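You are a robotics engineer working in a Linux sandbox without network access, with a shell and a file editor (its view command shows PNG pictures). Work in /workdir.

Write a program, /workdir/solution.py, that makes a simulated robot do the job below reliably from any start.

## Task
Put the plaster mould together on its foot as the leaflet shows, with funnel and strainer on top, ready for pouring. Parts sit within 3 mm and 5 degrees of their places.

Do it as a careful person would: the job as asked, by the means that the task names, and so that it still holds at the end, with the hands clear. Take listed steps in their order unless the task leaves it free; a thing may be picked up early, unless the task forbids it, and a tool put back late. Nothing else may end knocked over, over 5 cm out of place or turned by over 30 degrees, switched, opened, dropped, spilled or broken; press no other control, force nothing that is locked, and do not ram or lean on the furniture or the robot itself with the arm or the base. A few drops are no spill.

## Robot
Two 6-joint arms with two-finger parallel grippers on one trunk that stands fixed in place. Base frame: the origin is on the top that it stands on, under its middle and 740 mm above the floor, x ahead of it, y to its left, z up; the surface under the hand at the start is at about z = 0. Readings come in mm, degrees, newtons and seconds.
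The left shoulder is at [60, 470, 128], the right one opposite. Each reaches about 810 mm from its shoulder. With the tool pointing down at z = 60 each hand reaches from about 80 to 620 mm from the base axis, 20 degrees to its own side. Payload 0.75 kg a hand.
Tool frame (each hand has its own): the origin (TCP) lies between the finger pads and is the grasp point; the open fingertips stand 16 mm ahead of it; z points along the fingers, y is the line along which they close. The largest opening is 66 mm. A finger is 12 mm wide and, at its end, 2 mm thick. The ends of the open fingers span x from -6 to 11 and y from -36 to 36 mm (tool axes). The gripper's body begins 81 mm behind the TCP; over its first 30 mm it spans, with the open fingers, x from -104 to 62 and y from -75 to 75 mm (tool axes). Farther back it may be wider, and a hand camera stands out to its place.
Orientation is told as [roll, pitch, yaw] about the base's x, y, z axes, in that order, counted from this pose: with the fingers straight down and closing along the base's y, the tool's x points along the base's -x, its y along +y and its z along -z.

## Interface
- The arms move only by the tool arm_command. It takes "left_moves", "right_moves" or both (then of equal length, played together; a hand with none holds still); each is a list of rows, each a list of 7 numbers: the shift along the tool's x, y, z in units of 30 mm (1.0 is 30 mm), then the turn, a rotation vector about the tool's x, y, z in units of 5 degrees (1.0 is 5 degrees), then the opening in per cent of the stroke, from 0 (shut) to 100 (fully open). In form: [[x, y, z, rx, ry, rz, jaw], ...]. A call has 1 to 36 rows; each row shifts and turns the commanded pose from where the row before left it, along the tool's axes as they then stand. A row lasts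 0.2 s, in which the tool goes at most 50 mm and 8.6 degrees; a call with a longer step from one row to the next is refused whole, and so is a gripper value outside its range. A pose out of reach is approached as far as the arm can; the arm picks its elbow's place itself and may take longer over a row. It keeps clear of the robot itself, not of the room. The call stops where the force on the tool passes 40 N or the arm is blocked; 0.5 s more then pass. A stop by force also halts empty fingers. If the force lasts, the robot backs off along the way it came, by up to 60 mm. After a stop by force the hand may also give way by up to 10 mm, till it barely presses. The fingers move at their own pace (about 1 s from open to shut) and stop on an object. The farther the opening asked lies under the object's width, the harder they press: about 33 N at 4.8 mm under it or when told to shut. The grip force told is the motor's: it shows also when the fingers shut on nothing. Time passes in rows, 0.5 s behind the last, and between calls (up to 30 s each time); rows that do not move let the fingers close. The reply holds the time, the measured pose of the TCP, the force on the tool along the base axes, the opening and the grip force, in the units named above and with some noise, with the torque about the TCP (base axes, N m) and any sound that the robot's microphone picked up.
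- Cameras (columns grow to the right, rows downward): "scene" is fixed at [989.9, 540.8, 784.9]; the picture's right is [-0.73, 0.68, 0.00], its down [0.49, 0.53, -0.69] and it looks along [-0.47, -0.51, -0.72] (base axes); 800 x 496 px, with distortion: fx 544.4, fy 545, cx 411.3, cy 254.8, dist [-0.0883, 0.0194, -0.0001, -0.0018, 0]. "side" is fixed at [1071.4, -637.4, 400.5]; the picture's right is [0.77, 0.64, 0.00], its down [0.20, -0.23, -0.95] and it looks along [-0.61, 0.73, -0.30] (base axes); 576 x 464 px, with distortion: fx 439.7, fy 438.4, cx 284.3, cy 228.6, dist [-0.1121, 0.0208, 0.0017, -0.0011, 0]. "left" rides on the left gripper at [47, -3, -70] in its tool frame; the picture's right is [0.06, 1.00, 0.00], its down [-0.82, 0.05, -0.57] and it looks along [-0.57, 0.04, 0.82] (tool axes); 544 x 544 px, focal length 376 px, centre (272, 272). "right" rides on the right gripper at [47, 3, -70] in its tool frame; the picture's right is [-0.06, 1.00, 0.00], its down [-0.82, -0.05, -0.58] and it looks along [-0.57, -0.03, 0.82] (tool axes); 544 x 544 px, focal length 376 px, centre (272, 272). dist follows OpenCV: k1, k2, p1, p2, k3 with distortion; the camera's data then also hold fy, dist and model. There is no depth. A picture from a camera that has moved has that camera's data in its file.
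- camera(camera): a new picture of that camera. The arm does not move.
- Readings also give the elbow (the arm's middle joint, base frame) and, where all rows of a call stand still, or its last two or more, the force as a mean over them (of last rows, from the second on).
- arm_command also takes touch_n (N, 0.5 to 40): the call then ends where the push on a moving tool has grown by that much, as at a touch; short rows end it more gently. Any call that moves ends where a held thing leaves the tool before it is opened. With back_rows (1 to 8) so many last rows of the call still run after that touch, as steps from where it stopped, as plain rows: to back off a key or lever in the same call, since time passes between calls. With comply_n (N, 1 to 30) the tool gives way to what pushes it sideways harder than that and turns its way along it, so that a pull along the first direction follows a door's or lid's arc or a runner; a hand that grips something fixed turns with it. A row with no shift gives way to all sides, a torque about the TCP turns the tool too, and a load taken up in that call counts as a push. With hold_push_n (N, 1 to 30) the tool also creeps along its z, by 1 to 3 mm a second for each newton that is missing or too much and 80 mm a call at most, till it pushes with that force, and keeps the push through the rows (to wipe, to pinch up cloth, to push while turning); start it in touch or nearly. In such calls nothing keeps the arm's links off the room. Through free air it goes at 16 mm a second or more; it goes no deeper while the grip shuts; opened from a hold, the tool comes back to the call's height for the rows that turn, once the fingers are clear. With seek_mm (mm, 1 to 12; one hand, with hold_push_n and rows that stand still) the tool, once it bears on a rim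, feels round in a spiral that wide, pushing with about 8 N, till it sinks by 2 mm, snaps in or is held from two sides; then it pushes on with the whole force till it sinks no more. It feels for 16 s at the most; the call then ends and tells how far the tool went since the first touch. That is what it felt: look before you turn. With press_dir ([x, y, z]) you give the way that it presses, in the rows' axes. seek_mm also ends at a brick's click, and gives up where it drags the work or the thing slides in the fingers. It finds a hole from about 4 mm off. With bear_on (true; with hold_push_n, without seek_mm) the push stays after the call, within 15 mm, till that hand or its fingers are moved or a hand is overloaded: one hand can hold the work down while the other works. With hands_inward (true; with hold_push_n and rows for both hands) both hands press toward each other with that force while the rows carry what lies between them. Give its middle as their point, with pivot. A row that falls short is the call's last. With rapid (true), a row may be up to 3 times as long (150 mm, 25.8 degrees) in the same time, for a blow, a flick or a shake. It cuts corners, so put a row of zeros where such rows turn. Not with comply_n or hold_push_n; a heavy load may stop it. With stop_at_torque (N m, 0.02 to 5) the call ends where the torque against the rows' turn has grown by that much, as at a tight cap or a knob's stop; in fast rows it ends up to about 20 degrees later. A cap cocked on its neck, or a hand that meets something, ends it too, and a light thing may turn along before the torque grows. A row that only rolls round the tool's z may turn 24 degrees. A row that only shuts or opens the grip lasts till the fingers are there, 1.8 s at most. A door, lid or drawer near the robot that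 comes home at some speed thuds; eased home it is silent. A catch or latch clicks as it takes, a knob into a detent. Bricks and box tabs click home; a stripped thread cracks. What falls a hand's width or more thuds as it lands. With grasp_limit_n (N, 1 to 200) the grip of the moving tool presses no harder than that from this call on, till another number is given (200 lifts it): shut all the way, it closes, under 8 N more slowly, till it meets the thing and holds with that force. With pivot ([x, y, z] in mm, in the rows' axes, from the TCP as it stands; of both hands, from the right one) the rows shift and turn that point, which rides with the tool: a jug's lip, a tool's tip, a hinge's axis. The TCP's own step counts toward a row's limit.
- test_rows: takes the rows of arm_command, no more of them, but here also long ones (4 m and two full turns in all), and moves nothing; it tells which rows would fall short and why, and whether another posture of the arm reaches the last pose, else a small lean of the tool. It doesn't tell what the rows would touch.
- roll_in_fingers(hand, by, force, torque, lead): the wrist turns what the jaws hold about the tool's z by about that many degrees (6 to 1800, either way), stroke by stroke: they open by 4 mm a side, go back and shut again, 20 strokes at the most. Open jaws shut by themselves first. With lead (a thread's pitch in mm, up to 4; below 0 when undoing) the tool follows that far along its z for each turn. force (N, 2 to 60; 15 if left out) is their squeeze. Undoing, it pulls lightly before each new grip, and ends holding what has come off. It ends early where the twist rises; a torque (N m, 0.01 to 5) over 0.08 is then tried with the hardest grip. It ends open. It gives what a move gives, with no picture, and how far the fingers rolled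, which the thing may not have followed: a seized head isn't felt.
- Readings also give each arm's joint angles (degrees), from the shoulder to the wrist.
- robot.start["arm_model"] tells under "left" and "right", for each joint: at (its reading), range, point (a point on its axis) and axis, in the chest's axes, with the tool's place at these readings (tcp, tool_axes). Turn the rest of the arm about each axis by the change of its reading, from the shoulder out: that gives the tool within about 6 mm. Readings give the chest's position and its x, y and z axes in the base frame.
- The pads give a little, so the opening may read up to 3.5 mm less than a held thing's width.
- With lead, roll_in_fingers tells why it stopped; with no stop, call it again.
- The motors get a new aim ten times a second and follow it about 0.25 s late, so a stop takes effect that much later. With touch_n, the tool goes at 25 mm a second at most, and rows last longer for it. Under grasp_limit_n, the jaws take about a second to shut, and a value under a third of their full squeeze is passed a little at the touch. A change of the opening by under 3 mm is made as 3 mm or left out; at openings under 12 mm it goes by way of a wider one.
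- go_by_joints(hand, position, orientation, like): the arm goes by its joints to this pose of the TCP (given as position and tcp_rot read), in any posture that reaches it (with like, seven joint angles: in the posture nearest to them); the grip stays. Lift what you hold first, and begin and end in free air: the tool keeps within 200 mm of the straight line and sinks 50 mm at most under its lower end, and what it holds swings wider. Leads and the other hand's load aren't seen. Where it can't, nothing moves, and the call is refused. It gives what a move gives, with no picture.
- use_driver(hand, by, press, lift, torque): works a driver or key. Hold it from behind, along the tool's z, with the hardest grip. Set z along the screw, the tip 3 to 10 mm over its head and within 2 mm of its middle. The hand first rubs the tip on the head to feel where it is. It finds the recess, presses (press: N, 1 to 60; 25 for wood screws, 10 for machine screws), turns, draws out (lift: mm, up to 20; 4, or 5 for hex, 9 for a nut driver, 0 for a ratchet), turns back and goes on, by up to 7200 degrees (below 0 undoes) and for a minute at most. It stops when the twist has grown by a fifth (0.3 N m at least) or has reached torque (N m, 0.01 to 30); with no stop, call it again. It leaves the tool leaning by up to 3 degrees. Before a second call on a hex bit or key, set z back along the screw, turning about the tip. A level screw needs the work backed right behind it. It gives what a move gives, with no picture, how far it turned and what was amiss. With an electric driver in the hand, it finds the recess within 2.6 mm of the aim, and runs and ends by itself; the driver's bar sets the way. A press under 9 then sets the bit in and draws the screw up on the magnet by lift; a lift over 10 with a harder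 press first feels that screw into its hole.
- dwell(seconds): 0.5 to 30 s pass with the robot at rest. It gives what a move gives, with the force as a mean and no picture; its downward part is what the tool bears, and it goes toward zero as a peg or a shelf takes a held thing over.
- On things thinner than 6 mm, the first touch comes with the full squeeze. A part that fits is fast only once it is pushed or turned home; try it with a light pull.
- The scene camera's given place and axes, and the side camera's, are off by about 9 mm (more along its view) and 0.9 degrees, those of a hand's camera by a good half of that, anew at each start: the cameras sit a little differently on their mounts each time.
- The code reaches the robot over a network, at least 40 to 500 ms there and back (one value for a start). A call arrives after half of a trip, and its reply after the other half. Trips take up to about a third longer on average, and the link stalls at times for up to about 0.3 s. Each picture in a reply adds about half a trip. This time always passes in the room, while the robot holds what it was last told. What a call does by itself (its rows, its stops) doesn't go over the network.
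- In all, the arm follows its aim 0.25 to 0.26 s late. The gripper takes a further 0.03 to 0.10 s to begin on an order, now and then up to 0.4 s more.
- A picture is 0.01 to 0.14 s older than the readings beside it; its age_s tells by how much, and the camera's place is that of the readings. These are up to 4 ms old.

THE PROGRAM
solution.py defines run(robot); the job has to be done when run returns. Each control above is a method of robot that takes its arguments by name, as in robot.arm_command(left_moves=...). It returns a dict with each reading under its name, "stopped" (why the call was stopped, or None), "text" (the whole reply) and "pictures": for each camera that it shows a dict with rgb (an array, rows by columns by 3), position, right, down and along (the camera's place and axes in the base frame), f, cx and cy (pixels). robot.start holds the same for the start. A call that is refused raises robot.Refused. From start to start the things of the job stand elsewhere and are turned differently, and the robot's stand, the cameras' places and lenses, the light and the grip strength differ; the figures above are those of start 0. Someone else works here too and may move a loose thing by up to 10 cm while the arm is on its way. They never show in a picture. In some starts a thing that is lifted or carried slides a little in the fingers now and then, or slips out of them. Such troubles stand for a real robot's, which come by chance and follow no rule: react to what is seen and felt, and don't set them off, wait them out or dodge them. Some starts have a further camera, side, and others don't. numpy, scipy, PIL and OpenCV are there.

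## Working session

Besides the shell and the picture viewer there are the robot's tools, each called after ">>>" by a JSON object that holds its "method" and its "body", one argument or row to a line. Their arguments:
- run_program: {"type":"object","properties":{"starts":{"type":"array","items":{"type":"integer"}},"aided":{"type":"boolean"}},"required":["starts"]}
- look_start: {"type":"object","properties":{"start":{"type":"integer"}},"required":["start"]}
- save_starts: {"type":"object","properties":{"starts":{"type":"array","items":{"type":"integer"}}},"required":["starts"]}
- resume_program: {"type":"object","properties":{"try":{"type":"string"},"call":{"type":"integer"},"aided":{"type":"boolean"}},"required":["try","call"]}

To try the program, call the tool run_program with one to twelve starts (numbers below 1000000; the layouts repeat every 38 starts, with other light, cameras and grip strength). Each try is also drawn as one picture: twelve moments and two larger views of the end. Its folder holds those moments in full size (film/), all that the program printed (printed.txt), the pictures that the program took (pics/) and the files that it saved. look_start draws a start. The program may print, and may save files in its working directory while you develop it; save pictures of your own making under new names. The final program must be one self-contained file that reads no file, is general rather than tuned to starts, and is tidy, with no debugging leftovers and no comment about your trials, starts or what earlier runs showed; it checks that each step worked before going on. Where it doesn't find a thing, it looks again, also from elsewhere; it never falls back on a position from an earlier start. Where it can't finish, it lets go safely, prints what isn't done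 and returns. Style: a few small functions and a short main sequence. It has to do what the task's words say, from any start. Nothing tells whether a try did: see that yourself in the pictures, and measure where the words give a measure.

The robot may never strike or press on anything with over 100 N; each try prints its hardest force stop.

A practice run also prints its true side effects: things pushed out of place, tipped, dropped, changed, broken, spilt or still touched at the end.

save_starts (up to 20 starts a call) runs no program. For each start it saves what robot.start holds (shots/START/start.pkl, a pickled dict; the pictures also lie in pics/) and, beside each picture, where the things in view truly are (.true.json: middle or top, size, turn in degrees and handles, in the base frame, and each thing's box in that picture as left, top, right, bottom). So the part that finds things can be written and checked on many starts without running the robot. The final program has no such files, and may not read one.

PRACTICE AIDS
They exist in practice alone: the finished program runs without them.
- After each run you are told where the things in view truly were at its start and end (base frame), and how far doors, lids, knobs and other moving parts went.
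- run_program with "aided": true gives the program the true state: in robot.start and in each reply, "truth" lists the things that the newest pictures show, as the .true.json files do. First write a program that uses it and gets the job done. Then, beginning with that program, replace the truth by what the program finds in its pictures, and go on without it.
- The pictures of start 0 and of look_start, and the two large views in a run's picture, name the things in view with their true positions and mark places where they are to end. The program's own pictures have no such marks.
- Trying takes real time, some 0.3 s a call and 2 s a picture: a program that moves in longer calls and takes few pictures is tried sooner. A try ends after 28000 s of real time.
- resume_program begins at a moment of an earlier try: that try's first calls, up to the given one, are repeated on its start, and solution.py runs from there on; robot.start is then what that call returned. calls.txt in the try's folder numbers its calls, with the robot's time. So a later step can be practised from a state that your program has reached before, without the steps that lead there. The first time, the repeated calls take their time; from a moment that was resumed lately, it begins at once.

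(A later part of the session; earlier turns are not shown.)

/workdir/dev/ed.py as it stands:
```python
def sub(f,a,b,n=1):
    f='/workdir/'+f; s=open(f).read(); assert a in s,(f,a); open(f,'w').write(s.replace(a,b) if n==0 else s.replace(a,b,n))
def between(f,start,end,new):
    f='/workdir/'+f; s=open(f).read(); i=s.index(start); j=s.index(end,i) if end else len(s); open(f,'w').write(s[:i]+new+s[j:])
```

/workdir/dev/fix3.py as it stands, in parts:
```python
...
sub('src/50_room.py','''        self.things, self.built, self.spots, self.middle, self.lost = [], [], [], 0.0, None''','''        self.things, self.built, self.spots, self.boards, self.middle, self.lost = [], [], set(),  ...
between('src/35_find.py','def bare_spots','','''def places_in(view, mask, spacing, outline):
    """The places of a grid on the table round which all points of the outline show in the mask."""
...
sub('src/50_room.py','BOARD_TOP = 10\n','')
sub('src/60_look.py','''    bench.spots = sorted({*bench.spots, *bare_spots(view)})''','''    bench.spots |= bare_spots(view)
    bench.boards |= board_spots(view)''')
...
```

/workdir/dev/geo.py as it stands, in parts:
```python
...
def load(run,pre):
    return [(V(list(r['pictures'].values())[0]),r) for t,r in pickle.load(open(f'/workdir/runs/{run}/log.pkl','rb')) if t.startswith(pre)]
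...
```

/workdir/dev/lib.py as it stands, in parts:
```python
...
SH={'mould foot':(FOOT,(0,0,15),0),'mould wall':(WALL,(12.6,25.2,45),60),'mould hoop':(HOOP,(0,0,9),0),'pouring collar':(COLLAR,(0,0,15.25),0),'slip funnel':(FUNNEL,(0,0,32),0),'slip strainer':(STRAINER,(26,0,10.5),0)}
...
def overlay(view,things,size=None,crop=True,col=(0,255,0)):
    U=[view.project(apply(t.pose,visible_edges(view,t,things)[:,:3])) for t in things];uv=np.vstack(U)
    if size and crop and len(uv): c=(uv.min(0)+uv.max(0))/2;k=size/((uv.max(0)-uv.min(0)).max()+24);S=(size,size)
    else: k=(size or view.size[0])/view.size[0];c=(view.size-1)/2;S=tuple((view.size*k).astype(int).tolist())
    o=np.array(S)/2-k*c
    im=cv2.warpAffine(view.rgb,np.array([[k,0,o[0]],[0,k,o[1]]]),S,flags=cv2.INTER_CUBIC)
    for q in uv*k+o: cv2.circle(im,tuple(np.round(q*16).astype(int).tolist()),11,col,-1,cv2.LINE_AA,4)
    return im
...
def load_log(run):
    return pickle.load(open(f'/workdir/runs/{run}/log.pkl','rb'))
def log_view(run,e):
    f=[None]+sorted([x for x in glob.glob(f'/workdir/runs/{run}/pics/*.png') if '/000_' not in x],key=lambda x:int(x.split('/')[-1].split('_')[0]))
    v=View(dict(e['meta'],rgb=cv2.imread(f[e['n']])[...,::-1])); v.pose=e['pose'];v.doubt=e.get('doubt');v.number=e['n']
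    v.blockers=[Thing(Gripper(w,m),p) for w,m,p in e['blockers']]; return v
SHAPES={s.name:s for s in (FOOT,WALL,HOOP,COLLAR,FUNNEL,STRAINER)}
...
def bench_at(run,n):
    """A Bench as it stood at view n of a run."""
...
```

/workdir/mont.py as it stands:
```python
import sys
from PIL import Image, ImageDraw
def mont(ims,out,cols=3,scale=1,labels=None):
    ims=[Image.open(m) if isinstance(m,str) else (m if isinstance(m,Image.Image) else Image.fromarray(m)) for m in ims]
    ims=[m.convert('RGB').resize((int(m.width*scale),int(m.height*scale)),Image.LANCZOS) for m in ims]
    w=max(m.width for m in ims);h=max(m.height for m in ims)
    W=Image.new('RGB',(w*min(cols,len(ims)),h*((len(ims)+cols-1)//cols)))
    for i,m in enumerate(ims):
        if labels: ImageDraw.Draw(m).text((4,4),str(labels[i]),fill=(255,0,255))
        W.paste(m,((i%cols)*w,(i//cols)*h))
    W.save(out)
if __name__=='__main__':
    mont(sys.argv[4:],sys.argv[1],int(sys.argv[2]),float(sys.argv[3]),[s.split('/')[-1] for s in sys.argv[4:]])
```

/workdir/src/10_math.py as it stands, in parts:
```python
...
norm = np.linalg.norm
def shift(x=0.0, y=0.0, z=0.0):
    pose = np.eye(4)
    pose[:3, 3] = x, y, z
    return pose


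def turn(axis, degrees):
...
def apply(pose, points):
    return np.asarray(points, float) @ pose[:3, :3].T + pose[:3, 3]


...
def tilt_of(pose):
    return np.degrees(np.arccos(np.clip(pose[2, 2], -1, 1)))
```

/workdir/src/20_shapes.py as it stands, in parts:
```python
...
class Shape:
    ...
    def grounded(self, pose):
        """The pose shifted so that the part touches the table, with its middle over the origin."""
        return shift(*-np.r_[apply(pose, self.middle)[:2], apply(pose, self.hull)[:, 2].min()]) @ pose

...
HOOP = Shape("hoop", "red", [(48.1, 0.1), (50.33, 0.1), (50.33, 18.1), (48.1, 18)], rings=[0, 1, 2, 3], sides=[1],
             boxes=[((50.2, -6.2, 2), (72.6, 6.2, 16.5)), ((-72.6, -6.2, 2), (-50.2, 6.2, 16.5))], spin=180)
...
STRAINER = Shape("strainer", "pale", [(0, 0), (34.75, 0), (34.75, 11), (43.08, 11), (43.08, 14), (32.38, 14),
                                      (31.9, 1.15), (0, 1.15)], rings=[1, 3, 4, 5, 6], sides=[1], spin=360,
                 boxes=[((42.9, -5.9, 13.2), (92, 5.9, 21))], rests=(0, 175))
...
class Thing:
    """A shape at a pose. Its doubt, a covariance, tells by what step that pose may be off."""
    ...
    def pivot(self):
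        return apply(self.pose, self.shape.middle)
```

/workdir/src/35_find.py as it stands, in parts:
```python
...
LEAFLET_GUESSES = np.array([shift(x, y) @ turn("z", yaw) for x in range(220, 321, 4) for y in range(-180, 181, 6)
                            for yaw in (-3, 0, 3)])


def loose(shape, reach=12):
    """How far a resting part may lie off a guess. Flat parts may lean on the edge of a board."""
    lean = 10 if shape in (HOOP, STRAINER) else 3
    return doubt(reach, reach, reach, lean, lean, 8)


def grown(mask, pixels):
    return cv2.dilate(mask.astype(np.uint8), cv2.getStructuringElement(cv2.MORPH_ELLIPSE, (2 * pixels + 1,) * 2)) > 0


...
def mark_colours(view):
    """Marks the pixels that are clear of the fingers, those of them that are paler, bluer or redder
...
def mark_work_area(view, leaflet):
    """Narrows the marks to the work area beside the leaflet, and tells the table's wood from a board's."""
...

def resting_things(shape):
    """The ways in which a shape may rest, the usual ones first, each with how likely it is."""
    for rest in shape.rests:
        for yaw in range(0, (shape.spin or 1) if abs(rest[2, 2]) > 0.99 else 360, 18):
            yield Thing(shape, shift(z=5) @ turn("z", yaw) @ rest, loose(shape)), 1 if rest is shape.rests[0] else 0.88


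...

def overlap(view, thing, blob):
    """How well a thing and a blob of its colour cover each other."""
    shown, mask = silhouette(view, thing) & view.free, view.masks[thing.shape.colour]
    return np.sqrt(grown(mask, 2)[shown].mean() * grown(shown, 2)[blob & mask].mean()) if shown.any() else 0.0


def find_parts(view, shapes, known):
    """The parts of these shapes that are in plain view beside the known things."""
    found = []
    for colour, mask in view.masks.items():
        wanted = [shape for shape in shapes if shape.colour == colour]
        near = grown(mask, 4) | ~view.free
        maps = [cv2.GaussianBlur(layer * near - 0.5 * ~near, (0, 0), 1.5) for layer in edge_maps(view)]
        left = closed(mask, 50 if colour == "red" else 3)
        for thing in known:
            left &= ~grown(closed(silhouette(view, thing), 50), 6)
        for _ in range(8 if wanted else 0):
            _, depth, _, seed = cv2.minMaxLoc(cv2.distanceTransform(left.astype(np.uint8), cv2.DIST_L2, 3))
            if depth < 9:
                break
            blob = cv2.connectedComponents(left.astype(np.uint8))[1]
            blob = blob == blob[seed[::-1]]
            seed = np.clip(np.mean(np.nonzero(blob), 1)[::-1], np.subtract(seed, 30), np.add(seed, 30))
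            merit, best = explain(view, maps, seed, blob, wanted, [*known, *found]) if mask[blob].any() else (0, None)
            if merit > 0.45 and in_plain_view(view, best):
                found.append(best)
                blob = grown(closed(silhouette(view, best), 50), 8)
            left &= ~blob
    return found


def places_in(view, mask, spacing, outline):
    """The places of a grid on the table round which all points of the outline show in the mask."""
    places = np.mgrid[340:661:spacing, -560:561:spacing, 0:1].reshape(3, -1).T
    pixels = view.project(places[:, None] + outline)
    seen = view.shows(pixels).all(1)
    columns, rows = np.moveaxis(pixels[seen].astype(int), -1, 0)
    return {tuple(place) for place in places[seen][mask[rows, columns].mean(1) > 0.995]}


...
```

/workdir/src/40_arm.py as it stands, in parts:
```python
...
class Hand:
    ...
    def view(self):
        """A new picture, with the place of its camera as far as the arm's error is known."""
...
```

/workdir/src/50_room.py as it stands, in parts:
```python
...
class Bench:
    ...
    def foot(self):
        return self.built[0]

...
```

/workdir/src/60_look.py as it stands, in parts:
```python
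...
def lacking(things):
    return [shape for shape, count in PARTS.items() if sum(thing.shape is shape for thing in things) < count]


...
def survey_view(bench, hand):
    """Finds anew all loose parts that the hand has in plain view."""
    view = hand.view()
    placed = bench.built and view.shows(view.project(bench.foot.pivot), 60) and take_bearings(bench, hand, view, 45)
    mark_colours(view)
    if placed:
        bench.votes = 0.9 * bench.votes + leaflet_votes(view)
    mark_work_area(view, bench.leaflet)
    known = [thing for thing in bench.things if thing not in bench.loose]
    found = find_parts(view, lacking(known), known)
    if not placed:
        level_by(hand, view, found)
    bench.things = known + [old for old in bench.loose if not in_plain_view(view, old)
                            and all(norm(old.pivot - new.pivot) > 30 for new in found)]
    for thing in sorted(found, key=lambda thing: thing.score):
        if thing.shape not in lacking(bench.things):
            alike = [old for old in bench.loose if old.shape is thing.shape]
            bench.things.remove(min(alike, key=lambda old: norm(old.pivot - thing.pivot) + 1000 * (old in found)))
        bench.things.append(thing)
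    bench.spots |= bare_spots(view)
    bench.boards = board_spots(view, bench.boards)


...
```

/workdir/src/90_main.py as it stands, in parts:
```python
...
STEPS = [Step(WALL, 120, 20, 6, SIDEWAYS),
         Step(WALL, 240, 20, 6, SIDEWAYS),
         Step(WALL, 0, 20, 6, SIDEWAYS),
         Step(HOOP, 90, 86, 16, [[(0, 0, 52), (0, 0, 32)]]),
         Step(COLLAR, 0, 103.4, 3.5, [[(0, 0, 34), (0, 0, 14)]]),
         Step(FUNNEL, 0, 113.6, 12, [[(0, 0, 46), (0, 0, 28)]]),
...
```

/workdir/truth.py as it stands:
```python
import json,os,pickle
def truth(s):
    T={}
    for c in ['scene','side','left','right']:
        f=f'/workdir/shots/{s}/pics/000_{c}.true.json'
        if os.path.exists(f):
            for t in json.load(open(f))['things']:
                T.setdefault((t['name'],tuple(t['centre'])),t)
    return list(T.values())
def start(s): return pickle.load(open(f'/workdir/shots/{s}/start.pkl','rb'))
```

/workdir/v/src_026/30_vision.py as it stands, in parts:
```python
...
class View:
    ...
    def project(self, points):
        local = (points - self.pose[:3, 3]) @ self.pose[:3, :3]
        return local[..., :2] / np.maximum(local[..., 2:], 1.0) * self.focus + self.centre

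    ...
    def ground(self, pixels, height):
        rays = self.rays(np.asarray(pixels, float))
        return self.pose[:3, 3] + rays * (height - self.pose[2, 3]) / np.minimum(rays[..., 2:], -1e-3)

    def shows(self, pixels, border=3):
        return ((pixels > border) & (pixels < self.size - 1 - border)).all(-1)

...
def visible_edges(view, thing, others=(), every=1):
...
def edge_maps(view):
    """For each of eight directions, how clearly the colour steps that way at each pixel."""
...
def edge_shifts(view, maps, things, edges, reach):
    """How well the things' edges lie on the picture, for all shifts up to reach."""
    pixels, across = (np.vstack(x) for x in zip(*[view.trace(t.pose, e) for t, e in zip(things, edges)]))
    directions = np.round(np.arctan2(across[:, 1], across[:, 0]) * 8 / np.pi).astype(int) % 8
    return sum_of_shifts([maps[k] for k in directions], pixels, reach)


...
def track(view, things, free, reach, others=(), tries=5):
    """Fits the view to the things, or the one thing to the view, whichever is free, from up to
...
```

```bash
cd /workdir; cat dev/dbg.py dev/drop.py dev/cover.py dev/lib.py; cat show.sh sum.sh
```

```text
# ================= development hooks (not part of the final program)
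import pickle, time, traceback, os
np.set_printoptions(suppress=True, precision=1, linewidth=220)
DBG = dict(n=0, truth=[], bench=None, log=[])
_SH={'mould foot':(FOOT,(0,0,15),0),'mould wall':(WALL,(12.6,25.2,45),60),'mould hoop':(HOOP,(0,0,9),0),'pouring collar':(COLLAR,(0,0,15.25),0),'slip funnel':(FUNNEL,(0,0,32),0),'slip strainer':(STRAINER,(26,0,10.5),0)}
def _now(): return max(h.reading['time'] for h in DBG['bench'].hands) if DBG['bench'] else 0
_F=open('dbg.txt','w')
def _say(*a): print('%5.0f'%_now(), *a, file=_F, flush=True)
def _p(T): return '%s yaw %.1f tilt %.1f'%(T[:3,3], bearing(T[:,0]), tilt_of(T))
def _shot(view, things, tag):
    k=1.5; im=cv2.resize(view.rgb,None,fx=k,fy=k,interpolation=cv2.INTER_CUBIC)
    for t in things:
        for q in view.project(apply(t.pose,visible_edges(view,t,DBG['bench'].things)[:,:3]))*k+0.25:
            cv2.circle(im,tuple(np.round(q*16).astype(int).tolist()),12,(0,255,0),-1,cv2.LINE_AA,4)
    cv2.imwrite('d%03d_%s.jpg'%(view.number,tag),im[...,::-1],[1,88])
def _hook(name, after=None, before=None, owner=None):
    old = getattr(owner,name) if owner else globals()[name]
    def new(*a, **k):
        if before: before(*a, **k)
        r = old(*a, **k)
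        if after: after(r, *a, **k)
        return r
    setattr(owner,name,new) if owner else globals().__setitem__(name,new)
class _Spy:
    def __init__(s, robot): s._r=robot; s.start=robot.start; s.Refused=robot.Refused; s.calls=0
    def __getattr__(s, name):
        def call(**k):
            r=getattr(s._r,name)(**k); s.calls+=1; DBG['calls']=s.calls
            if 'truth' in r: DBG['truth']=r['truth']
            if r.get('stopped'): _say('STOPPED',name,r['stopped'])
            for l in r.get('text','').split('\n'):
                if 'sound' in l or 'heard' in l: _say('SOUND',l)
            if name=='camera': DBG['pic']=r['pictures'][k['camera']]
            return r
        return call
def _view(v,hand):
    DBG['n']+=1; v.number=DBG['n']
    DBG['log'].append(dict(n=v.number,call=DBG['calls'],side=hand.side,pose=v.pose,posture=hand.posture,error=hand.error,mount=hand.mount,doubt=v.doubt,truth=DBG['truth'],meta={k:x for k,x in DBG['pic'].items() if k!='rgb'},
        blockers=[(b.shape.width,b.shape.margin,b.pose) for b in v.blockers],things=[(t.shape.name,t.pose,t in DBG['bench'].built,t is hand.load,t is hand.other.load) for t in DBG['bench'].things]))
def _truth(thing):
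    c=[t for t in DBG['truth'] if t['name'] in _SH and _SH[t['name']][0] is thing.shape]
    if not c: return ''
    sh,mid,y=_SH[c[0]['name']]; p=apply(thing.pose@turn('z',-y),mid); t=min(c,key=lambda t:norm(t['centre']-p))
    f=[t for t in DBG['truth'] if t['name']=='mould foot']; b=DBG['bench'].built
    o=np.subtract(f[0]['centre'],b[0].pivot) if f and b else 0
    return 'est-true %s yaw %.1f truetilt %s'%(p+o-t['centre'], wrap(bearing(thing.pose[:,0])-y-t['yaw'],sh.spin) if sh.spin else 0, t['tilt'])
_hook('__init__',lambda r,b,robot: DBG.update(bench=b),owner=Bench)
_hook('view',_view,owner=Hand)
_hook('survey_view',lambda v,b,h:(_shot(h.last_view,b.things,'survey'),_say('survey',h.last_view.number,h.side,h.error,[t.shape.name for t in b.things])))
_hook('survey',lambda r,b,*a,**k:DBG['n']>DBG['n0'] and [_say('   ',t.shape.name,_p(t.pose),'%.2f'%t.score,_truth(t)) for t in b.things if t not in b.built[1:]],lambda *a,**k:DBG.update(n0=DBG['n']))
def _sight(r,b,v,t,reach,*a,**k):
    _shot(v,[t],'sight'); _say(' sight',v.number,t.shape.name,'%.2f'%t.score,'moved',step_between(DBG['was'],t.pose,t.pivot),_truth(t))
_hook('sight',_sight,lambda b,v,t,*a,**k: DBG.update(was=t.pose))
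def _locate(v,b,h,reach,*a,**k):
    if reach>8: _shot(v,b.built,'locate'); _say(' locate',v.number,h.side,h.error,[round(t.score,2) for t in b.built])
_hook('locate',_locate)
_hook('shove',lambda r,b,t,ro:_say('SHOVE from',t.pivot,bearing(t.pose[:3,2]),step_between(ro.path[0],ro.path[-1],t.pivot)))
_hook('plan',lambda r,b,t,*a,**k:_say('PLAN none',t.shape.name,_p(t.pose)) if not r.hand else _say('PLAN',t.shape.name,r.kind,r.hand.side,'cost %.2f'%r.cost,'grip','az %.0f'%bearing(r.grip.pose[:3,3]),'lean %.0f'%(180-tilt_of(r.grip.pose)),'goal',_p(r.path[-1]),'call',DBG.get('calls')))
_hook('measure',lambda r,b,u:[(_shot(h.last_view,b.built+u,'both'),_say('   both',[round(t.score,2) for t in b.built+u],h.load.seen,_truth(h.load))) for h in b.hands if h.load])
_hook('set_opening',lambda r,h,o:_say(' jaw',h.side,'%.0f'%o,'->',h.width),owner=Hand)
_hook('watch',lambda r,b,h,*a,**k:_say('   at',(inv(b.built[0].pose)@h.load.pose)[:3,3],'yaw %.1f tilt %.1f'%(bearing(h.load.pose[:,0]),tilt_of(h.load.pose)),'w',h.width,'trim',h.trim+h.sag))
_hook('misplaced',lambda r,b,*a,**k:[_shot(h.last_view,b.built,'measure') for h in b.hands]+[_say('  built',t.shape.name,_p(inv(b.built[0].pose)@t.pose),'%.2f'%t.score,t.seen,_truth(t),'WRONG'*(t in r)) for t in b.built[1:]])
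_hook('__init__',lambda r,e,*a:_say('TROUBLE',*a,'call',DBG.get('calls')),owner=Trouble)
def _follow(r,h,path,**k):
    q=np.array(h.reading[h.side+'_joint angles']); e=h.pose[:3,3]-h.links(path[-1])[1][:3,3]
    DBG['moves'].append(dict(call=DBG['calls'],side=h.side,path=path,q0=DBG['q0'],got=h.joints(h.pose),q=q,aim=h.aim,read=h.read_pose,trim=h.trim,sag=h.sag,error=h.error,F=h.reading[h.side+'_contact_force'],load=h.load and h.load.shape.name))
    if DBG.get('verbose'): _say('      mv',DBG['calls'],h.side[0],len(path),'dq',path[-1]-DBG['q0'],'miss q',h.joints(h.pose)-path[-1],'xyz',e,'q',path[-1])
DBG['moves']=[]; DBG['verbose']=0
_hook('follow',lambda r,h,p,*a,**k:_follow(r,h,p),lambda h,*a,**k: DBG.update(q0=h.joints(h.pose)),owner=Hand)
_run=run
def run(robot):
    t0=time.process_time()
    try: _run(_Spy(robot))
    except Exception: _say(traceback.format_exc()); print(traceback.format_exc()[-400:])
    pickle.dump(DBG['log'],open('log.pkl','wb')); pickle.dump(DBG['moves'],open('moves.pkl','wb')); _say('END cpu %.0f'%(time.process_time()-t0),'views',DBG['n'])


# ================= fault injection
INJ=dict(at=None,todo=None)
def _arm(r,b,h,thing,grip):
    if INJ['todo'] is None:
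        INJ['rng']=np.random.default_rng(int(abs(sum(b.robot.start['left_position'])*100+b.robot.start['pictures']['left']['rgb'].sum())))
        INJ['todo']=list(INJ['rng'].choice(INJ_SHAPES,INJ_COUNT,replace=False)); _say('INJECT plan',INJ['todo'])
    INJ['at']=None
    if thing.shape.name in INJ['todo'] and INJ['rng'].random()<{'wall':0.6,'funnel':0.7}.get(thing.shape.name,1): INJ['at']=_now()+INJ['rng'].uniform(*INJ_TIME)
_hook('take',_arm)
_send=Hand.send
def _faulty(self,aims):
    if self.load and INJ['at'] is not None and not self.other.load and self.opening==0:
        k=max(1,int((INJ['at']-_now())/0.2))
        if k<len(aims) and k<34:
            INJ['at']=None; INJ['todo'].remove(self.load.shape.name); aims=aims[:k+2]
            steps=inv(np.array([self.aim,*aims[:-1]]))@aims
            rows=[[*(s[:3,3]/30).tolist(),*(rotation_vector(s)/5).tolist(),0.0 if i<k-1 else min(100.0,100*(self.width+14)/66)] for i,s in enumerate(steps)]
            self.reading=self.robot.arm_command(**{self.side+'_moves':rows}); self.aim=self.read_pose
            self.load.pose=self.pose@inv(self.grasp); _say('INJECT drop',self.load.shape.name,_p(self.load.pose))
            raise Trouble('injected: the held thing left the tool')
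    return _send(self,aims)
Hand.send=_faulty
INJ_SHAPES,INJ_COUNT,INJ_TIME=['wall','hoop','collar','funnel','strainer'],2,(2,16)
from lib import *
class Rb: pass
def scene(seed):
    g=np.random.default_rng(seed); s=int(g.choice([0,1,3,27,28,29,32,33,5,7]))
    rb=Rb();rb.start=start(s);b=Bench(rb);TR=truth(s);T=tthings(TR,True);b.things=T
    b.built=[t for t in T if t.shape is FOOT];b.foot.pose=shift(*b.foot.pose[:3,3]);b.middle=m=b.foot.pose[1,3]
    l=[t for t in TR if 'leaflet' in t['name']][0]; b.votes=-norm(LEAFLET_GUESSES[:,:2,3]-(l['centre'][0]+96.5,l['centre'][1]),axis=1)-abs(LEAFLET_GUESSES[:,1,0])
    onb=lambda x,y,e=0:(abs(x-495)<120+e)&(abs(abs(y-m)-290)<160+e)
    b.boards={(x,y,0) for x in range(340,661,10) for y in range(-560,561,10) if onb(x,y)}
    for h in b.hands:
        p=home(h);h.reading=dict(h.reading);h.reading[h.side+'_position']=p[:3,3];h.reading[h.side+'_tcp_rot']=Rotation.from_matrix(p[:3,:3]*[-1,1,-1]).as_euler('xyz',degrees=True)
    W=sorted([t for t in T if t.shape is WALL],key=lambda t:norm(t.pivot-b.foot.pivot)); k=int(g.integers(3))
    for t,st in zip(W[:k],STEPS): t.pose=paths_to(b,st)[0][-1];t.step=st;b.built.append(t)
    w=W[k]; up=g.random()<0.6
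    while True:
        x,y=(g.uniform(310,600),m+g.uniform(-200,100)) if g.random()<0.6 else (g.uniform(300,630),m+g.uniform(-500,-130))
        P=shift(x,y)@turn('z',g.uniform(0,360))@WALL.rests[1 if up else 2]; H=apply(P,WALL.skin); low=H[H[:,2]<2.5]
        if onb(*low[:,:2].T).mean()>0.8: P=shift(z=10)@P; H=apply(P,WALL.skin)
        if (onb(*H[:,:2].T)&(H[:,2]<9.5)).any() or H[:,0].min()<b.leaflet[0,3]: continue
        if any(t is not w and t.shape.contains(apply(inv(t.pose),H)).any() for t in T): continue
        break
    w.pose=P
    def spots():
        O=np.vstack([apply(t.pose,t.shape.hull)[::5,:2] for t in T])
        b.spots={(x,y,0) for x in range(340,661,20) for y in range(-560,561,20) if not onb(x,y,47) and x>b.leaflet[0,3]+55-100*(abs(y-m)>290) and norm(O-(x,y),axis=1).min()>47}
    spots(); return b,w,STEPS[k],up,k,spots,g,onb
def solve(seed):
    b,w,st,up,k,spots,g,onb=scene(seed); P=paths_to(b,st); out=[]; p0=w.pivot.round(),round(bearing(w.pose[:3,2]))
    for n in range(4):
        r=plan(b,w,P)
        if not r.hand: out.append('none'); break
        out.append('%s %s %.1f'%(r.kind,r.hand.side[0],r.cost))
        if r.kind!='shove': break
        new=shift(*g.normal(0,4,2))@r.path[20]; H=apply(new,WALL.skin)
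        if (onb(*H[:,:2].T)&(H[:,2]<8)).mean()>0.1 or any(t is not w and t.shape.contains(apply(inv(t.pose),H)).mean()>0.02 for t in b.things): out.append('BUMP')
        if H[:,2].min()>8 and onb(*H[H[:,2]<12.5][:,:2].T).mean()<0.4: new=shift(z=-10)@new
        w.pose=new; spots()
    ok=out[-1].split()[0] in('seat','table','air') and r.cost<DEAD_END_COST
    return seed,ok,up,k,b.middle,p0,out
if __name__=='__main__':
    from multiprocessing import Pool
    seeds=range(int(sys.argv[1]),int(sys.argv[2])) if len(sys.argv)==3 else list(map(int,sys.argv[2:]))
    R=Pool(2).map(solve,seeds,1)
    for r in R:
        if not r[1] or 'BUMP' in r[-1] or len(sys.argv)!=3: print(r[0],'ok' if r[1] else 'FAIL','up' if r[2] else 'down','built',r[3],'m',r[4],r[5][0]-(470,r[4],0),r[5][1],r[6])
    for up in (True,False): print('up' if up else 'down',sum(r[1] for r in R if r[2]==up),'/',sum(r[2]==up for r in R),'shoved',sum('shove' in r[6][0] for r in R if r[2]==up))
import sys,glob,pickle,time
sys.path.insert(0,'/workdir')
from truth import truth,start
from mont import mont
for f in sorted(glob.glob('/workdir/src/[1-9]*.py')): exec(compile(open(f).read(),f,'exec'))
SH={'mould foot':(FOOT,(0,0,15),0),'mould wall':(WALL,(12.6,25.2,45),60),'mould hoop':(HOOP,(0,0,9),0),'pouring collar':(COLLAR,(0,0,15.25),0),'slip funnel':(FUNNEL,(0,0,32),0),'slip strainer':(STRAINER,(26,0,10.5),0)}
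def tthing(t):
    sh,c,y=SH[t['name']]
    R=turn('z',t['yaw'])@turn('x',180 if t['tilt']>170 else 0)
    return Thing(sh,shift(*t['centre'])@R@shift(*-np.array(c))@turn('z',y))
def tthings(tr,flat=True): return [tthing(t) for t in tr if t['name'] in SH and (not flat or t['tilt'] in(0,180))]
def overlay(view,things,size=None,crop=True,col=(0,255,0)):
    U=[view.project(apply(t.pose,visible_edges(view,t,things)[:,:3])) for t in things];uv=np.vstack(U)
    if size and crop and len(uv): c=(uv.min(0)+uv.max(0))/2;k=size/((uv.max(0)-uv.min(0)).max()+24);S=(size,size)
    else: k=(size or view.size[0])/view.size[0];c=(view.size-1)/2;S=tuple((view.size*k).astype(int).tolist())
    o=np.array(S)/2-k*c
    im=cv2.warpAffine(view.rgb,np.array([[k,0,o[0]],[0,k,o[1]]]),S,flags=cv2.INTER_CUBIC)
    for q in uv*k+o: cv2.circle(im,tuple(np.round(q*16).astype(int).tolist()),11,col,-1,cv2.LINE_AA,4)
    return im
def readpose(r,side): return shift(*r[side+'_position'])@make_pose(Rotation.from_euler('xyz',r[side+'_tcp_rot'],degrees=True).as_matrix()@np.diag([-1.,1,-1]),(0,0,0))
np.set_printoptions(suppress=True,linewidth=200,precision=2)
def load_log(run):
    return pickle.load(open(f'/workdir/runs/{run}/log.pkl','rb'))
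def log_view(run,e):
    f=[None]+sorted([x for x in glob.glob(f'/workdir/runs/{run}/pics/*.png') if '/000_' not in x],key=lambda x:int(x.split('/')[-1].split('_')[0]))
    v=View(dict(e['meta'],rgb=cv2.imread(f[e['n']])[...,::-1])); v.pose=e['pose'];v.doubt=e.get('doubt');v.number=e['n']
    v.blockers=[Thing(Gripper(w,m),p) for w,m,p in e['blockers']]; return v
SHAPES={s.name:s for s in (FOOT,WALL,HOOP,COLLAR,FUNNEL,STRAINER)}
def survey_views():
    for s,rgb,pose,focus,centre,bl in pickle.load(open('/workdir/dev/survey_views.pkl','rb')):
        v=View(dict(rgb=rgb,f=focus[0],cx=centre[0]+.5,cy=centre[1]+.5,right=pose[:3,0],down=pose[:3,1],along=pose[:3,2],position=pose[:3,3]));v.blockers=[Thing(Gripper(w,m),p) for w,m,p in bl];yield s,v
def bench_at(run,n):
    """A Bench as it stood at view n of a run."""
    L=[e for e in load_log(run) if e['n']<=n]; e=L[-1]; M=[m for m in pickle.load(open(f'/workdir/runs/{run}/moves.pkl','rb')) if m['call']<=e['call']]
    class Rb: pass
    rb=Rb(); rb.start=start(int(run.split('start')[1])%38); b=Bench(rb)
    b.things=[Thing(SHAPES[t[0]],t[1]) for t in e['things']]
    b.built=sorted([t for t,x in zip(b.things,e['things']) if x[2]],key=lambda t:round(t.pose[2,3]/5)); b.middle=b.foot.pose[1,3]
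    for t in b.built[1:]: t.step=min([s for s in STEPS if s.shape is t.shape],key=lambda s:min(norm(p-t.pose) for p in places(b,s)))
    b.spots={(x,y,0) for x in range(340,661,20) for y in range(-560,561,20) if abs(y-b.middle)<130}
    for h in b.hands:
        x=[x for x in L if x['side']==h.side][-1]; m=[m for m in M if m['side']==h.side][-1]; h.error,h.mount=x['error'],x['mount']; p=m['read']
        h.reading=dict(h.reading);h.reading[h.side+'_position']=p[:3,3];h.reading[h.side+'_tcp_rot']=Rotation.from_matrix(p[:3,:3]*[-1,1,-1]).as_euler('xyz',degrees=True)
        for t,y in zip(b.things,e['things']):
            if y[3 if h.side==e['side'] else 4]:
                h.load=t; h.grasp=inv(t.pose)@h.pose; h.grip=min(GRIPS[t.shape],key=lambda g:norm((g.held-h.grasp)*[30,30,30,1])); h.reading[h.side+'_width']=h.grip.width
    return b
def say(r): return 'none' if not r.hand else '%s %s %.2f az %.0f lean %.0f goal %s'%(r.kind,r.hand.side,r.cost,bearing(r.grip.pose[:3,3]),180-tilt_of(r.grip.pose),r.path[-1][:3,3].round())
#!/bin/bash
# show.sh run [from to] : compact debug log
awk -v a=${2:-0} -v b=${3:-99999} '$1+0>=a && $1+0<=b' runs/$1/dbg.txt | grep -v "${4:-XXXX}" | sed 's/  */ /g; s/\[ /[/g' | cut -c1-150 | awk '{k=$0; sub(/^ *[0-9]+ /,"",k); if(k!=p) print; p=k}'
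#!/bin/bash
# sum.sh RUNPREFIX : troubles and end state per start
for d in runs/$1_start*; do echo "== $d $(tail -1 $d/dbg.txt | sed 's/  */ /g') | $(tail -1 $d/printed.txt | cut -c1-80)"; grep "TROUBLE\|SOUND\|Error" $d/dbg.txt | sed 's/  */ /g; s/TROUBLE //' | cut -c1-110 | head -${2:-8}; done
```

```bash
cd /workdir; cp -r src v/src_030; cat dev/ed.py; cat > /tmp/e1.py <<'EOF'
import sys; sys.path.insert(0,'dev')
from ed import *
f='src/35_find.py'
between(f,'def resting_things(shape):','def overlap(view, thing, blob):','''def resting_things(shape, floor=5, tips=(np.eye(4),)):
    """The ways in which a shape may rest. The score of each tells how likely it is."""
    for rank, rest in enumerate(shape.rests):
        for pose in (shape.grounded(tip @ rest) for tip in tips):
            for yaw in range(0, (shape.spin or 1) if abs(pose[2, 2]) > 0.99 else 360, 18):
                thing = Thing(shape, shift(z=floor) @ turn("z", yaw) @ pose, loose(shape, leaning=len(tips) > 1))
                thing.score = 1 - 0.1 * rank
                yield thing


def explain(view, maps, seed, blob, guesses, known):
    """Which of the guesses, once fitted, best explains a blob of colour round a pixel, and how well."""
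    rough = []
    for thing in map(copy.copy, guesses):
        thing.pose = shift(*(view.ground(seed, thing.pivot[2]) - thing.pivot)) @ thing.pose
        edges = visible_edges(view, thing, known, every=2)
        if len(edges) > 30:
            reach = int(45 * view.focus[0] / norm(thing.pivot - view.pivot))
            _, best, _, place = cv2.minMaxLoc(edge_shifts(view, maps, [thing], [edges], reach))
            middle = view.ground(view.project(thing.pivot) + place - reach, thing.pivot[2])
            thing.pose = shift(*(middle - thing.pivot)) @ thing.pose
            rough.append((best * overlap(view, thing, blob), thing.score, thing))
    fitted = [(likely * track(view, [thing], thing, 6, known, tries=2) * overlap(view, thing, blob), thing)
              for _, likely, thing in sorted(rough, key=lambda guess: -guess[0])[:8 + len(rough) // 40]]
    return max([(0.0, None), *fitted], key=lambda result: result[0])


''')
sub(f,'''    return np.sqrt(grown(mask, 2)[shown].mean() * grown(shown, 2)[blob & mask].mean()) if shown.any() else 0.0
''','''    covered = grown(shown, 2)[blob & mask].mean() if (blob & mask).any() else 1
    return np.sqrt(grown(mask, 2)[shown].mean() * covered) if shown.any() else 0.0
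''')
sub(f,'''def find_parts(view, shapes, known):
    """The parts of these shapes that are in plain view beside the known things."""''','''def find_parts(view, guesses, known):
    """The parts like the guesses that are in plain view beside the known things."""''')
sub(f,'wanted = [shape for shape in shapes if shape.colour == colour]','wanted = [guess for guess in guesses if guess.shape.colour == colour]')
sub(f,'''def loose(shape, reach=12):
    """How far a resting part may lie off a guess. Flat parts may lean on the edge of a board."""
    lean = 10 if shape in (HOOP, STRAINER) else 3''','''def loose(shape, reach=12, leaning=False):
    """How far a resting part may lie off a guess. Flat parts may always lean on the edge of a board."""
    lean = 10 if leaning or shape in (HOOP, STRAINER) else 3''')
sub(f,'''def places_in(view''','''def find_fallen(view, shape, mould, height, known):
    """A part that leans on something, or lies at about some height on the mould; None if there is none."""
    for thing in find_parts(view, list(resting_things(shape, 5, TIPS)), known):
        return thing
    seed, explained = view.project(np.r_[mould.pivot[:2], height + shape.middle[2]]), np.zeros_like(view.free)
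    for thing in known:
        pixels = view.project(apply(thing.pose, visible_edges(view, thing, known)[:, :3]))
        explained[tuple(np.round(pixels).astype(int).T[::-1])] = True
    maps = [cv2.GaussianBlur(layer * ~grown(explained, 3), (0, 0), 1.5) for layer in edge_maps(view)]
    merit, best = explain(view, maps, seed, np.zeros_like(view.free), resting_things(shape, height + 5, TIPS), known)
    if merit > 0.5 and all(norm(best.pivot - thing.pivot) > 25 for thing in known if thing.shape is shape):
        return best
    return None


def places_in(view''')
sub(f,'''                            for yaw in (-3, 0, 3)])
''','''                            for yaw in (-3, 0, 3)])
TIPS = [turn("y", angle) for angle in (-40, -20, 0, 20, 40)] + [turn("x", angle) for angle in (-20, 20)]
''')
f='src/60_look.py'
sub(f,'found = find_parts(view, lacking(known), known)','found = find_parts(view, [guess for shape in lacking(known) for guess in resting_things(shape)], known)')
EOF
python /tmp/e1.py; grep -n "survey \|TROUBLE\|INJECT" runs/030_start141/dbg.txt | sed 's/\[.*//' | awk '{printf "%s; ", $0}' | sed 's/  */ /g' | cut -c1-1500; echo; echo; grep -n "survey \|TROUBLE\|INJECT" runs/030_start146/dbg.txt | sed 's/\[.*//' | awk '{printf "%s; ", $0}' | sed 's/  */ /g'| cut -c1-1500; sed -n 1,30p dev/t44.py
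```

```text
def sub(f,a,b,n=1):
    f='/workdir/'+f; s=open(f).read(); assert a in s,(f,a); open(f,'w').write(s.replace(a,b) if n==0 else s.replace(a,b,n))
def between(f,start,end,new):
    f='/workdir/'+f; s=open(f).read(); i=s.index(start); j=s.index(end,i) if end else len(s); open(f,'w').write(s[:i]+new+s[j:])
1: 11 survey 1 right ; 3: 32 survey 3 left ; 4: 38 survey 4 left ; 5: 44 survey 5 right ; 20: 69 INJECT plan ; 84: 249 INJECT drop hoop ; 85: 249 TROUBLE injected: the held thing left the tool call 116; 90: 278 survey 45 left ; 153: 465 INJECT drop funnel ; 154: 465 TROUBLE injected: the held thing left the tool call 206; 159: 496 survey 76 left ; 160: 501 survey 77 left ; 161: 508 survey 78 left ; 162: 513 survey 79 left ; 163: 519 survey 80 left ; 164: 525 survey 81 left ; 165: 530 survey 82 right ; 166: 549 survey 83 left ; 167: 554 survey 84 right ; 168: 574 survey 85 left ; 169: 581 survey 86 right ; 170: 601 survey 87 right ; 171: 620 survey 88 right ; 172: 624 survey 89 right ; 173: 629 survey 90 right ; 174: 633 survey 91 left ; 175: 637 survey 92 left ; 176: 642 survey 93 left ; 177: 663 survey 94 left ; 178: 683 survey 95 right ; 179: 703 survey 96 right ; 180: 707 survey 97 right ; 181: 713 survey 98 right ; 182: 733 survey 99 left ; 183: 738 survey 100 left ; 184: 744 survey 101 left ; 185: 764 survey 102 left ; 186: 764 TROUBLE no funnel is to be found call 286; 189: 788 survey 103 left ; 190: 792 survey 104 left ; 191: 798 survey 105 left ; 192: 803 survey 106 left ; 193: 814 survey 107 left ; 194: 821 survey 108 left ; 195: 825 survey 109 right ; 196: 845 survey 110 left ; 197: 850 survey 111 right ; 198: 870 survey 112 left ; 199: 878 survey 113 right ; 200: 898 survey 114 right ; 201: 917 survey 115 right ; 202: 922 survey 116 right ; 203: 926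 survey 117 righ


1: 14 survey 1 right ; 3: 37 survey 3 left ; 4: 44 survey 4 left ; 5: 50 survey 5 right ; 21: 76 INJECT plan ; 24: 89 TROUBLE stopped in row 20 (right hand): the held thing left the tool call 24; 28: 107 survey 10 left ; 91: 312 TROUBLE stopped in row 24 (right hand): the held thing left the tool call 113; 95: 332 survey 41 right ; 167: 512 INJECT drop collar ; 168: 512 TROUBLE injected: the held thing left the tool call 211; 207: 615 INJECT drop funnel ; 208: 615 TROUBLE injected: the held thing left the tool call 263; 212: 626 survey 97 right ; 213: 631 survey 98 right ; 214: 636 survey 99 right ; 215: 659 survey 100 left ; 216: 665 survey 101 right ; 217: 671 survey 102 left ; 218: 676 survey 103 right ; 219: 681 survey 104 left ; 220: 686 survey 105 right ; 221: 692 survey 106 left ; 222: 700 survey 107 right ; 223: 721 survey 108 right ; 224: 741 survey 109 right ; 225: 745 survey 110 right ; 226: 750 survey 111 right ; 227: 755 survey 112 left ; 228: 760 survey 113 left ; 229: 765 survey 114 left ; 230: 787 survey 115 left ; 231: 808 survey 116 right ; 232: 828 survey 117 right ; 233: 832 survey 118 right ; 234: 837 survey 119 right ; 235: 858 survey 120 left ; 236: 863 survey 121 left ; 237: 868 survey 122 left ; 238: 890 survey 123 left ; 239: 890 TROUBLE no funnel is to be found call 337; 242: 898 survey 124 right ; 243: 903 survey 125 right ; 244: 907 survey 126 right ; 245: 929 survey 127 left ; 246: 936 survey 128 right ; 247: 941 survey 129 left ; 248: 947 survey
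from lib import *
for d in sorted(sum((glob.glob(f'/workdir/runs/{p}_start*') for p in sys.argv[1:]),[])):
    run=d.split('/')[-1]
    try: L=load_log(run)
    except Exception: continue
    ns=sorted(int(x.split('/d')[-1][:3]) for x in glob.glob(d+'/d*_survey.jpg'))[:5]
    votes=-0.01 * norm(LEAFLET_GUESSES[:, :2, 3] - (290, 0), axis=1); out=[]
    l=[t for e in L for t in e['truth'] if 'leaflet' in t['name']][0]
    f=[t for e in L for t in e['truth'] if 'foot' in t['name']][0]
    off=np.array([t[1] for t in L[-1]['things'] if t[0]=='foot'][0])[:2,3]-f['centre'][:2]
    P=shift(*(l['centre'][:2]+off))@turn('z',l['yaw']-90)@shift(96.5)
    for n in ns:
        v=log_view(run,L[n-1]); F=Thing(FOOT,[t[1] for t in L[-1]['things'] if t[0]=='foot'][0]); v.shows(v.project(F.pivot),60) and track(v,[F],v,45); t0=time.time(); mark_colours(v); votes=0.9*votes+leaflet_votes(v)*(0.3 if n==1 else 1); G=LEAFLET_GUESSES[votes.argmax()]; mark_work_area(v,G)
        out.append('(%3.0f %4.0f %2.0f)'%(*(G-P)[:2,3],bearing(G[:,0])-bearing(P[:,0])))
    print(run.ljust(13),*out,'%.2fs'%(time.time()-t0))
```

```bash
cd /workdir; cat > dev/t45.py <<'EOF'
from lib import *
run,shape=sys.argv[1],SHAPES[sys.argv[2]]; ims=[]
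L=load_log(run)
for n in map(int,sys.argv[3:]):
    b=bench_at(run,n); e=L[n-1]; v=log_view(run,e); t0=time.time()
    l=[t for x in L for t in x['truth'] if 'leaflet' in t['name']][0]
    placed=v.shows(v.project(b.foot.pivot),60) and track(v,b.built,v,45,b.things)
    mark_colours(v); mark_work_area(v,shift(*l['centre'][:2])@turn('z',l['yaw']-90)@shift(96.5))
    known=[t for t in b.things if t.shape is not shape or t in b.built]
    step=[s for s in STEPS if s.shape is shape][0]
    r=find_fallen(v,shape,b.foot,step.height,known)
    print(n,'placed %.2f'%placed,r and (r.pivot.round(),round(tilt_of(r.pose)),round(r.score,2)),[(t['centre'],t['tilt']) for t in e['truth'] if t['name'] in SH and SH[t['name']][0] is shape][:3],'%.0fs'%(time.time()-t0),flush=True)
    ims.append(overlay(v,[r] if r else b.built[:1],400,False))
cv2.imwrite('/workdir/v/m.png',np.hstack(ims[:4])[...,::-1])
EOF
cd dev; export OMP_NUM_THREADS=1; (python t45.py 030_start146 funnel 97 98 99 102 > /tmp/a.txt; cp ../v/m.png ../v/m1.png) & python t45.py 030_start141 funnel 76 77 78 79 80 81 82; wait; cat /tmp/a.txt
```

```text
76 placed 0.78 None [([288.0, 140.0, 49.0], 147)] 8s
77 placed 0.78 None [([288.0, 140.0, 49.0], 147)] 6s
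78 placed 0.77 None [([288.0, 140.0, 49.0], 147)] 7s
79 placed 0.00 None [([288.0, 140.0, 49.0], 147)] 5s
80 placed 0.76 None [([288.0, 140.0, 49.0], 147)] 8s
81 placed 0.00 None [([288.0, 140.0, 49.0], 147)] 5s
82 placed 0.00 None [([288.0, 140.0, 49.0], 147)] 2s
97 placed 0.43 (array([472., -15., 145.]), 0, 0.85) [([471.0, -10.0, 146.0], 0)] 9s
98 placed 0.37 (array([472., -15., 144.]), 0, 0.88) [([471.0, -10.0, 146.0], 0)] 8s
99 placed 0.47 (array([472., -15., 145.]), 0, 0.87) [([471.0, -10.0, 146.0], 0)] 7s
102 placed 0.00 None [([471.0, -10.0, 146.0], 0)] 2s
```

```bash
cd /workdir; python mont.py v/m.png 3 0.5 runs/030_start141/d07[678]_survey.jpg; grep "INJECT drop funnel" runs/030_start141/dbg.txt; python - <<'EOF'
import pickle
L=pickle.load(open('/workdir/runs/030_start141/log.pkl','rb'))
print([t for x in L for t in x['truth'] if 'leaflet' in t['name']][0])
for n in (76,77,78,79,80): print(L[n-1]['pose'][:3,3].round())
EOF
```

```text
  465 INJECT drop funnel [463.  144.  216.2] yaw -24.4 tilt 85.4
{'name': 'mould leaflet', 'centre': [160.0, 3.0, 133.0], 'size': [420.0, 193.0, 265.0], 'yaw': 89.0, 'tilt': 0, 'foot_top_z': [0.0, 265.0]}
[404. 112. 410.]
[487. 112. 408.]
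[345. 113. 412.]
[426. 223. 413.]
[403.  25. 404.]
```

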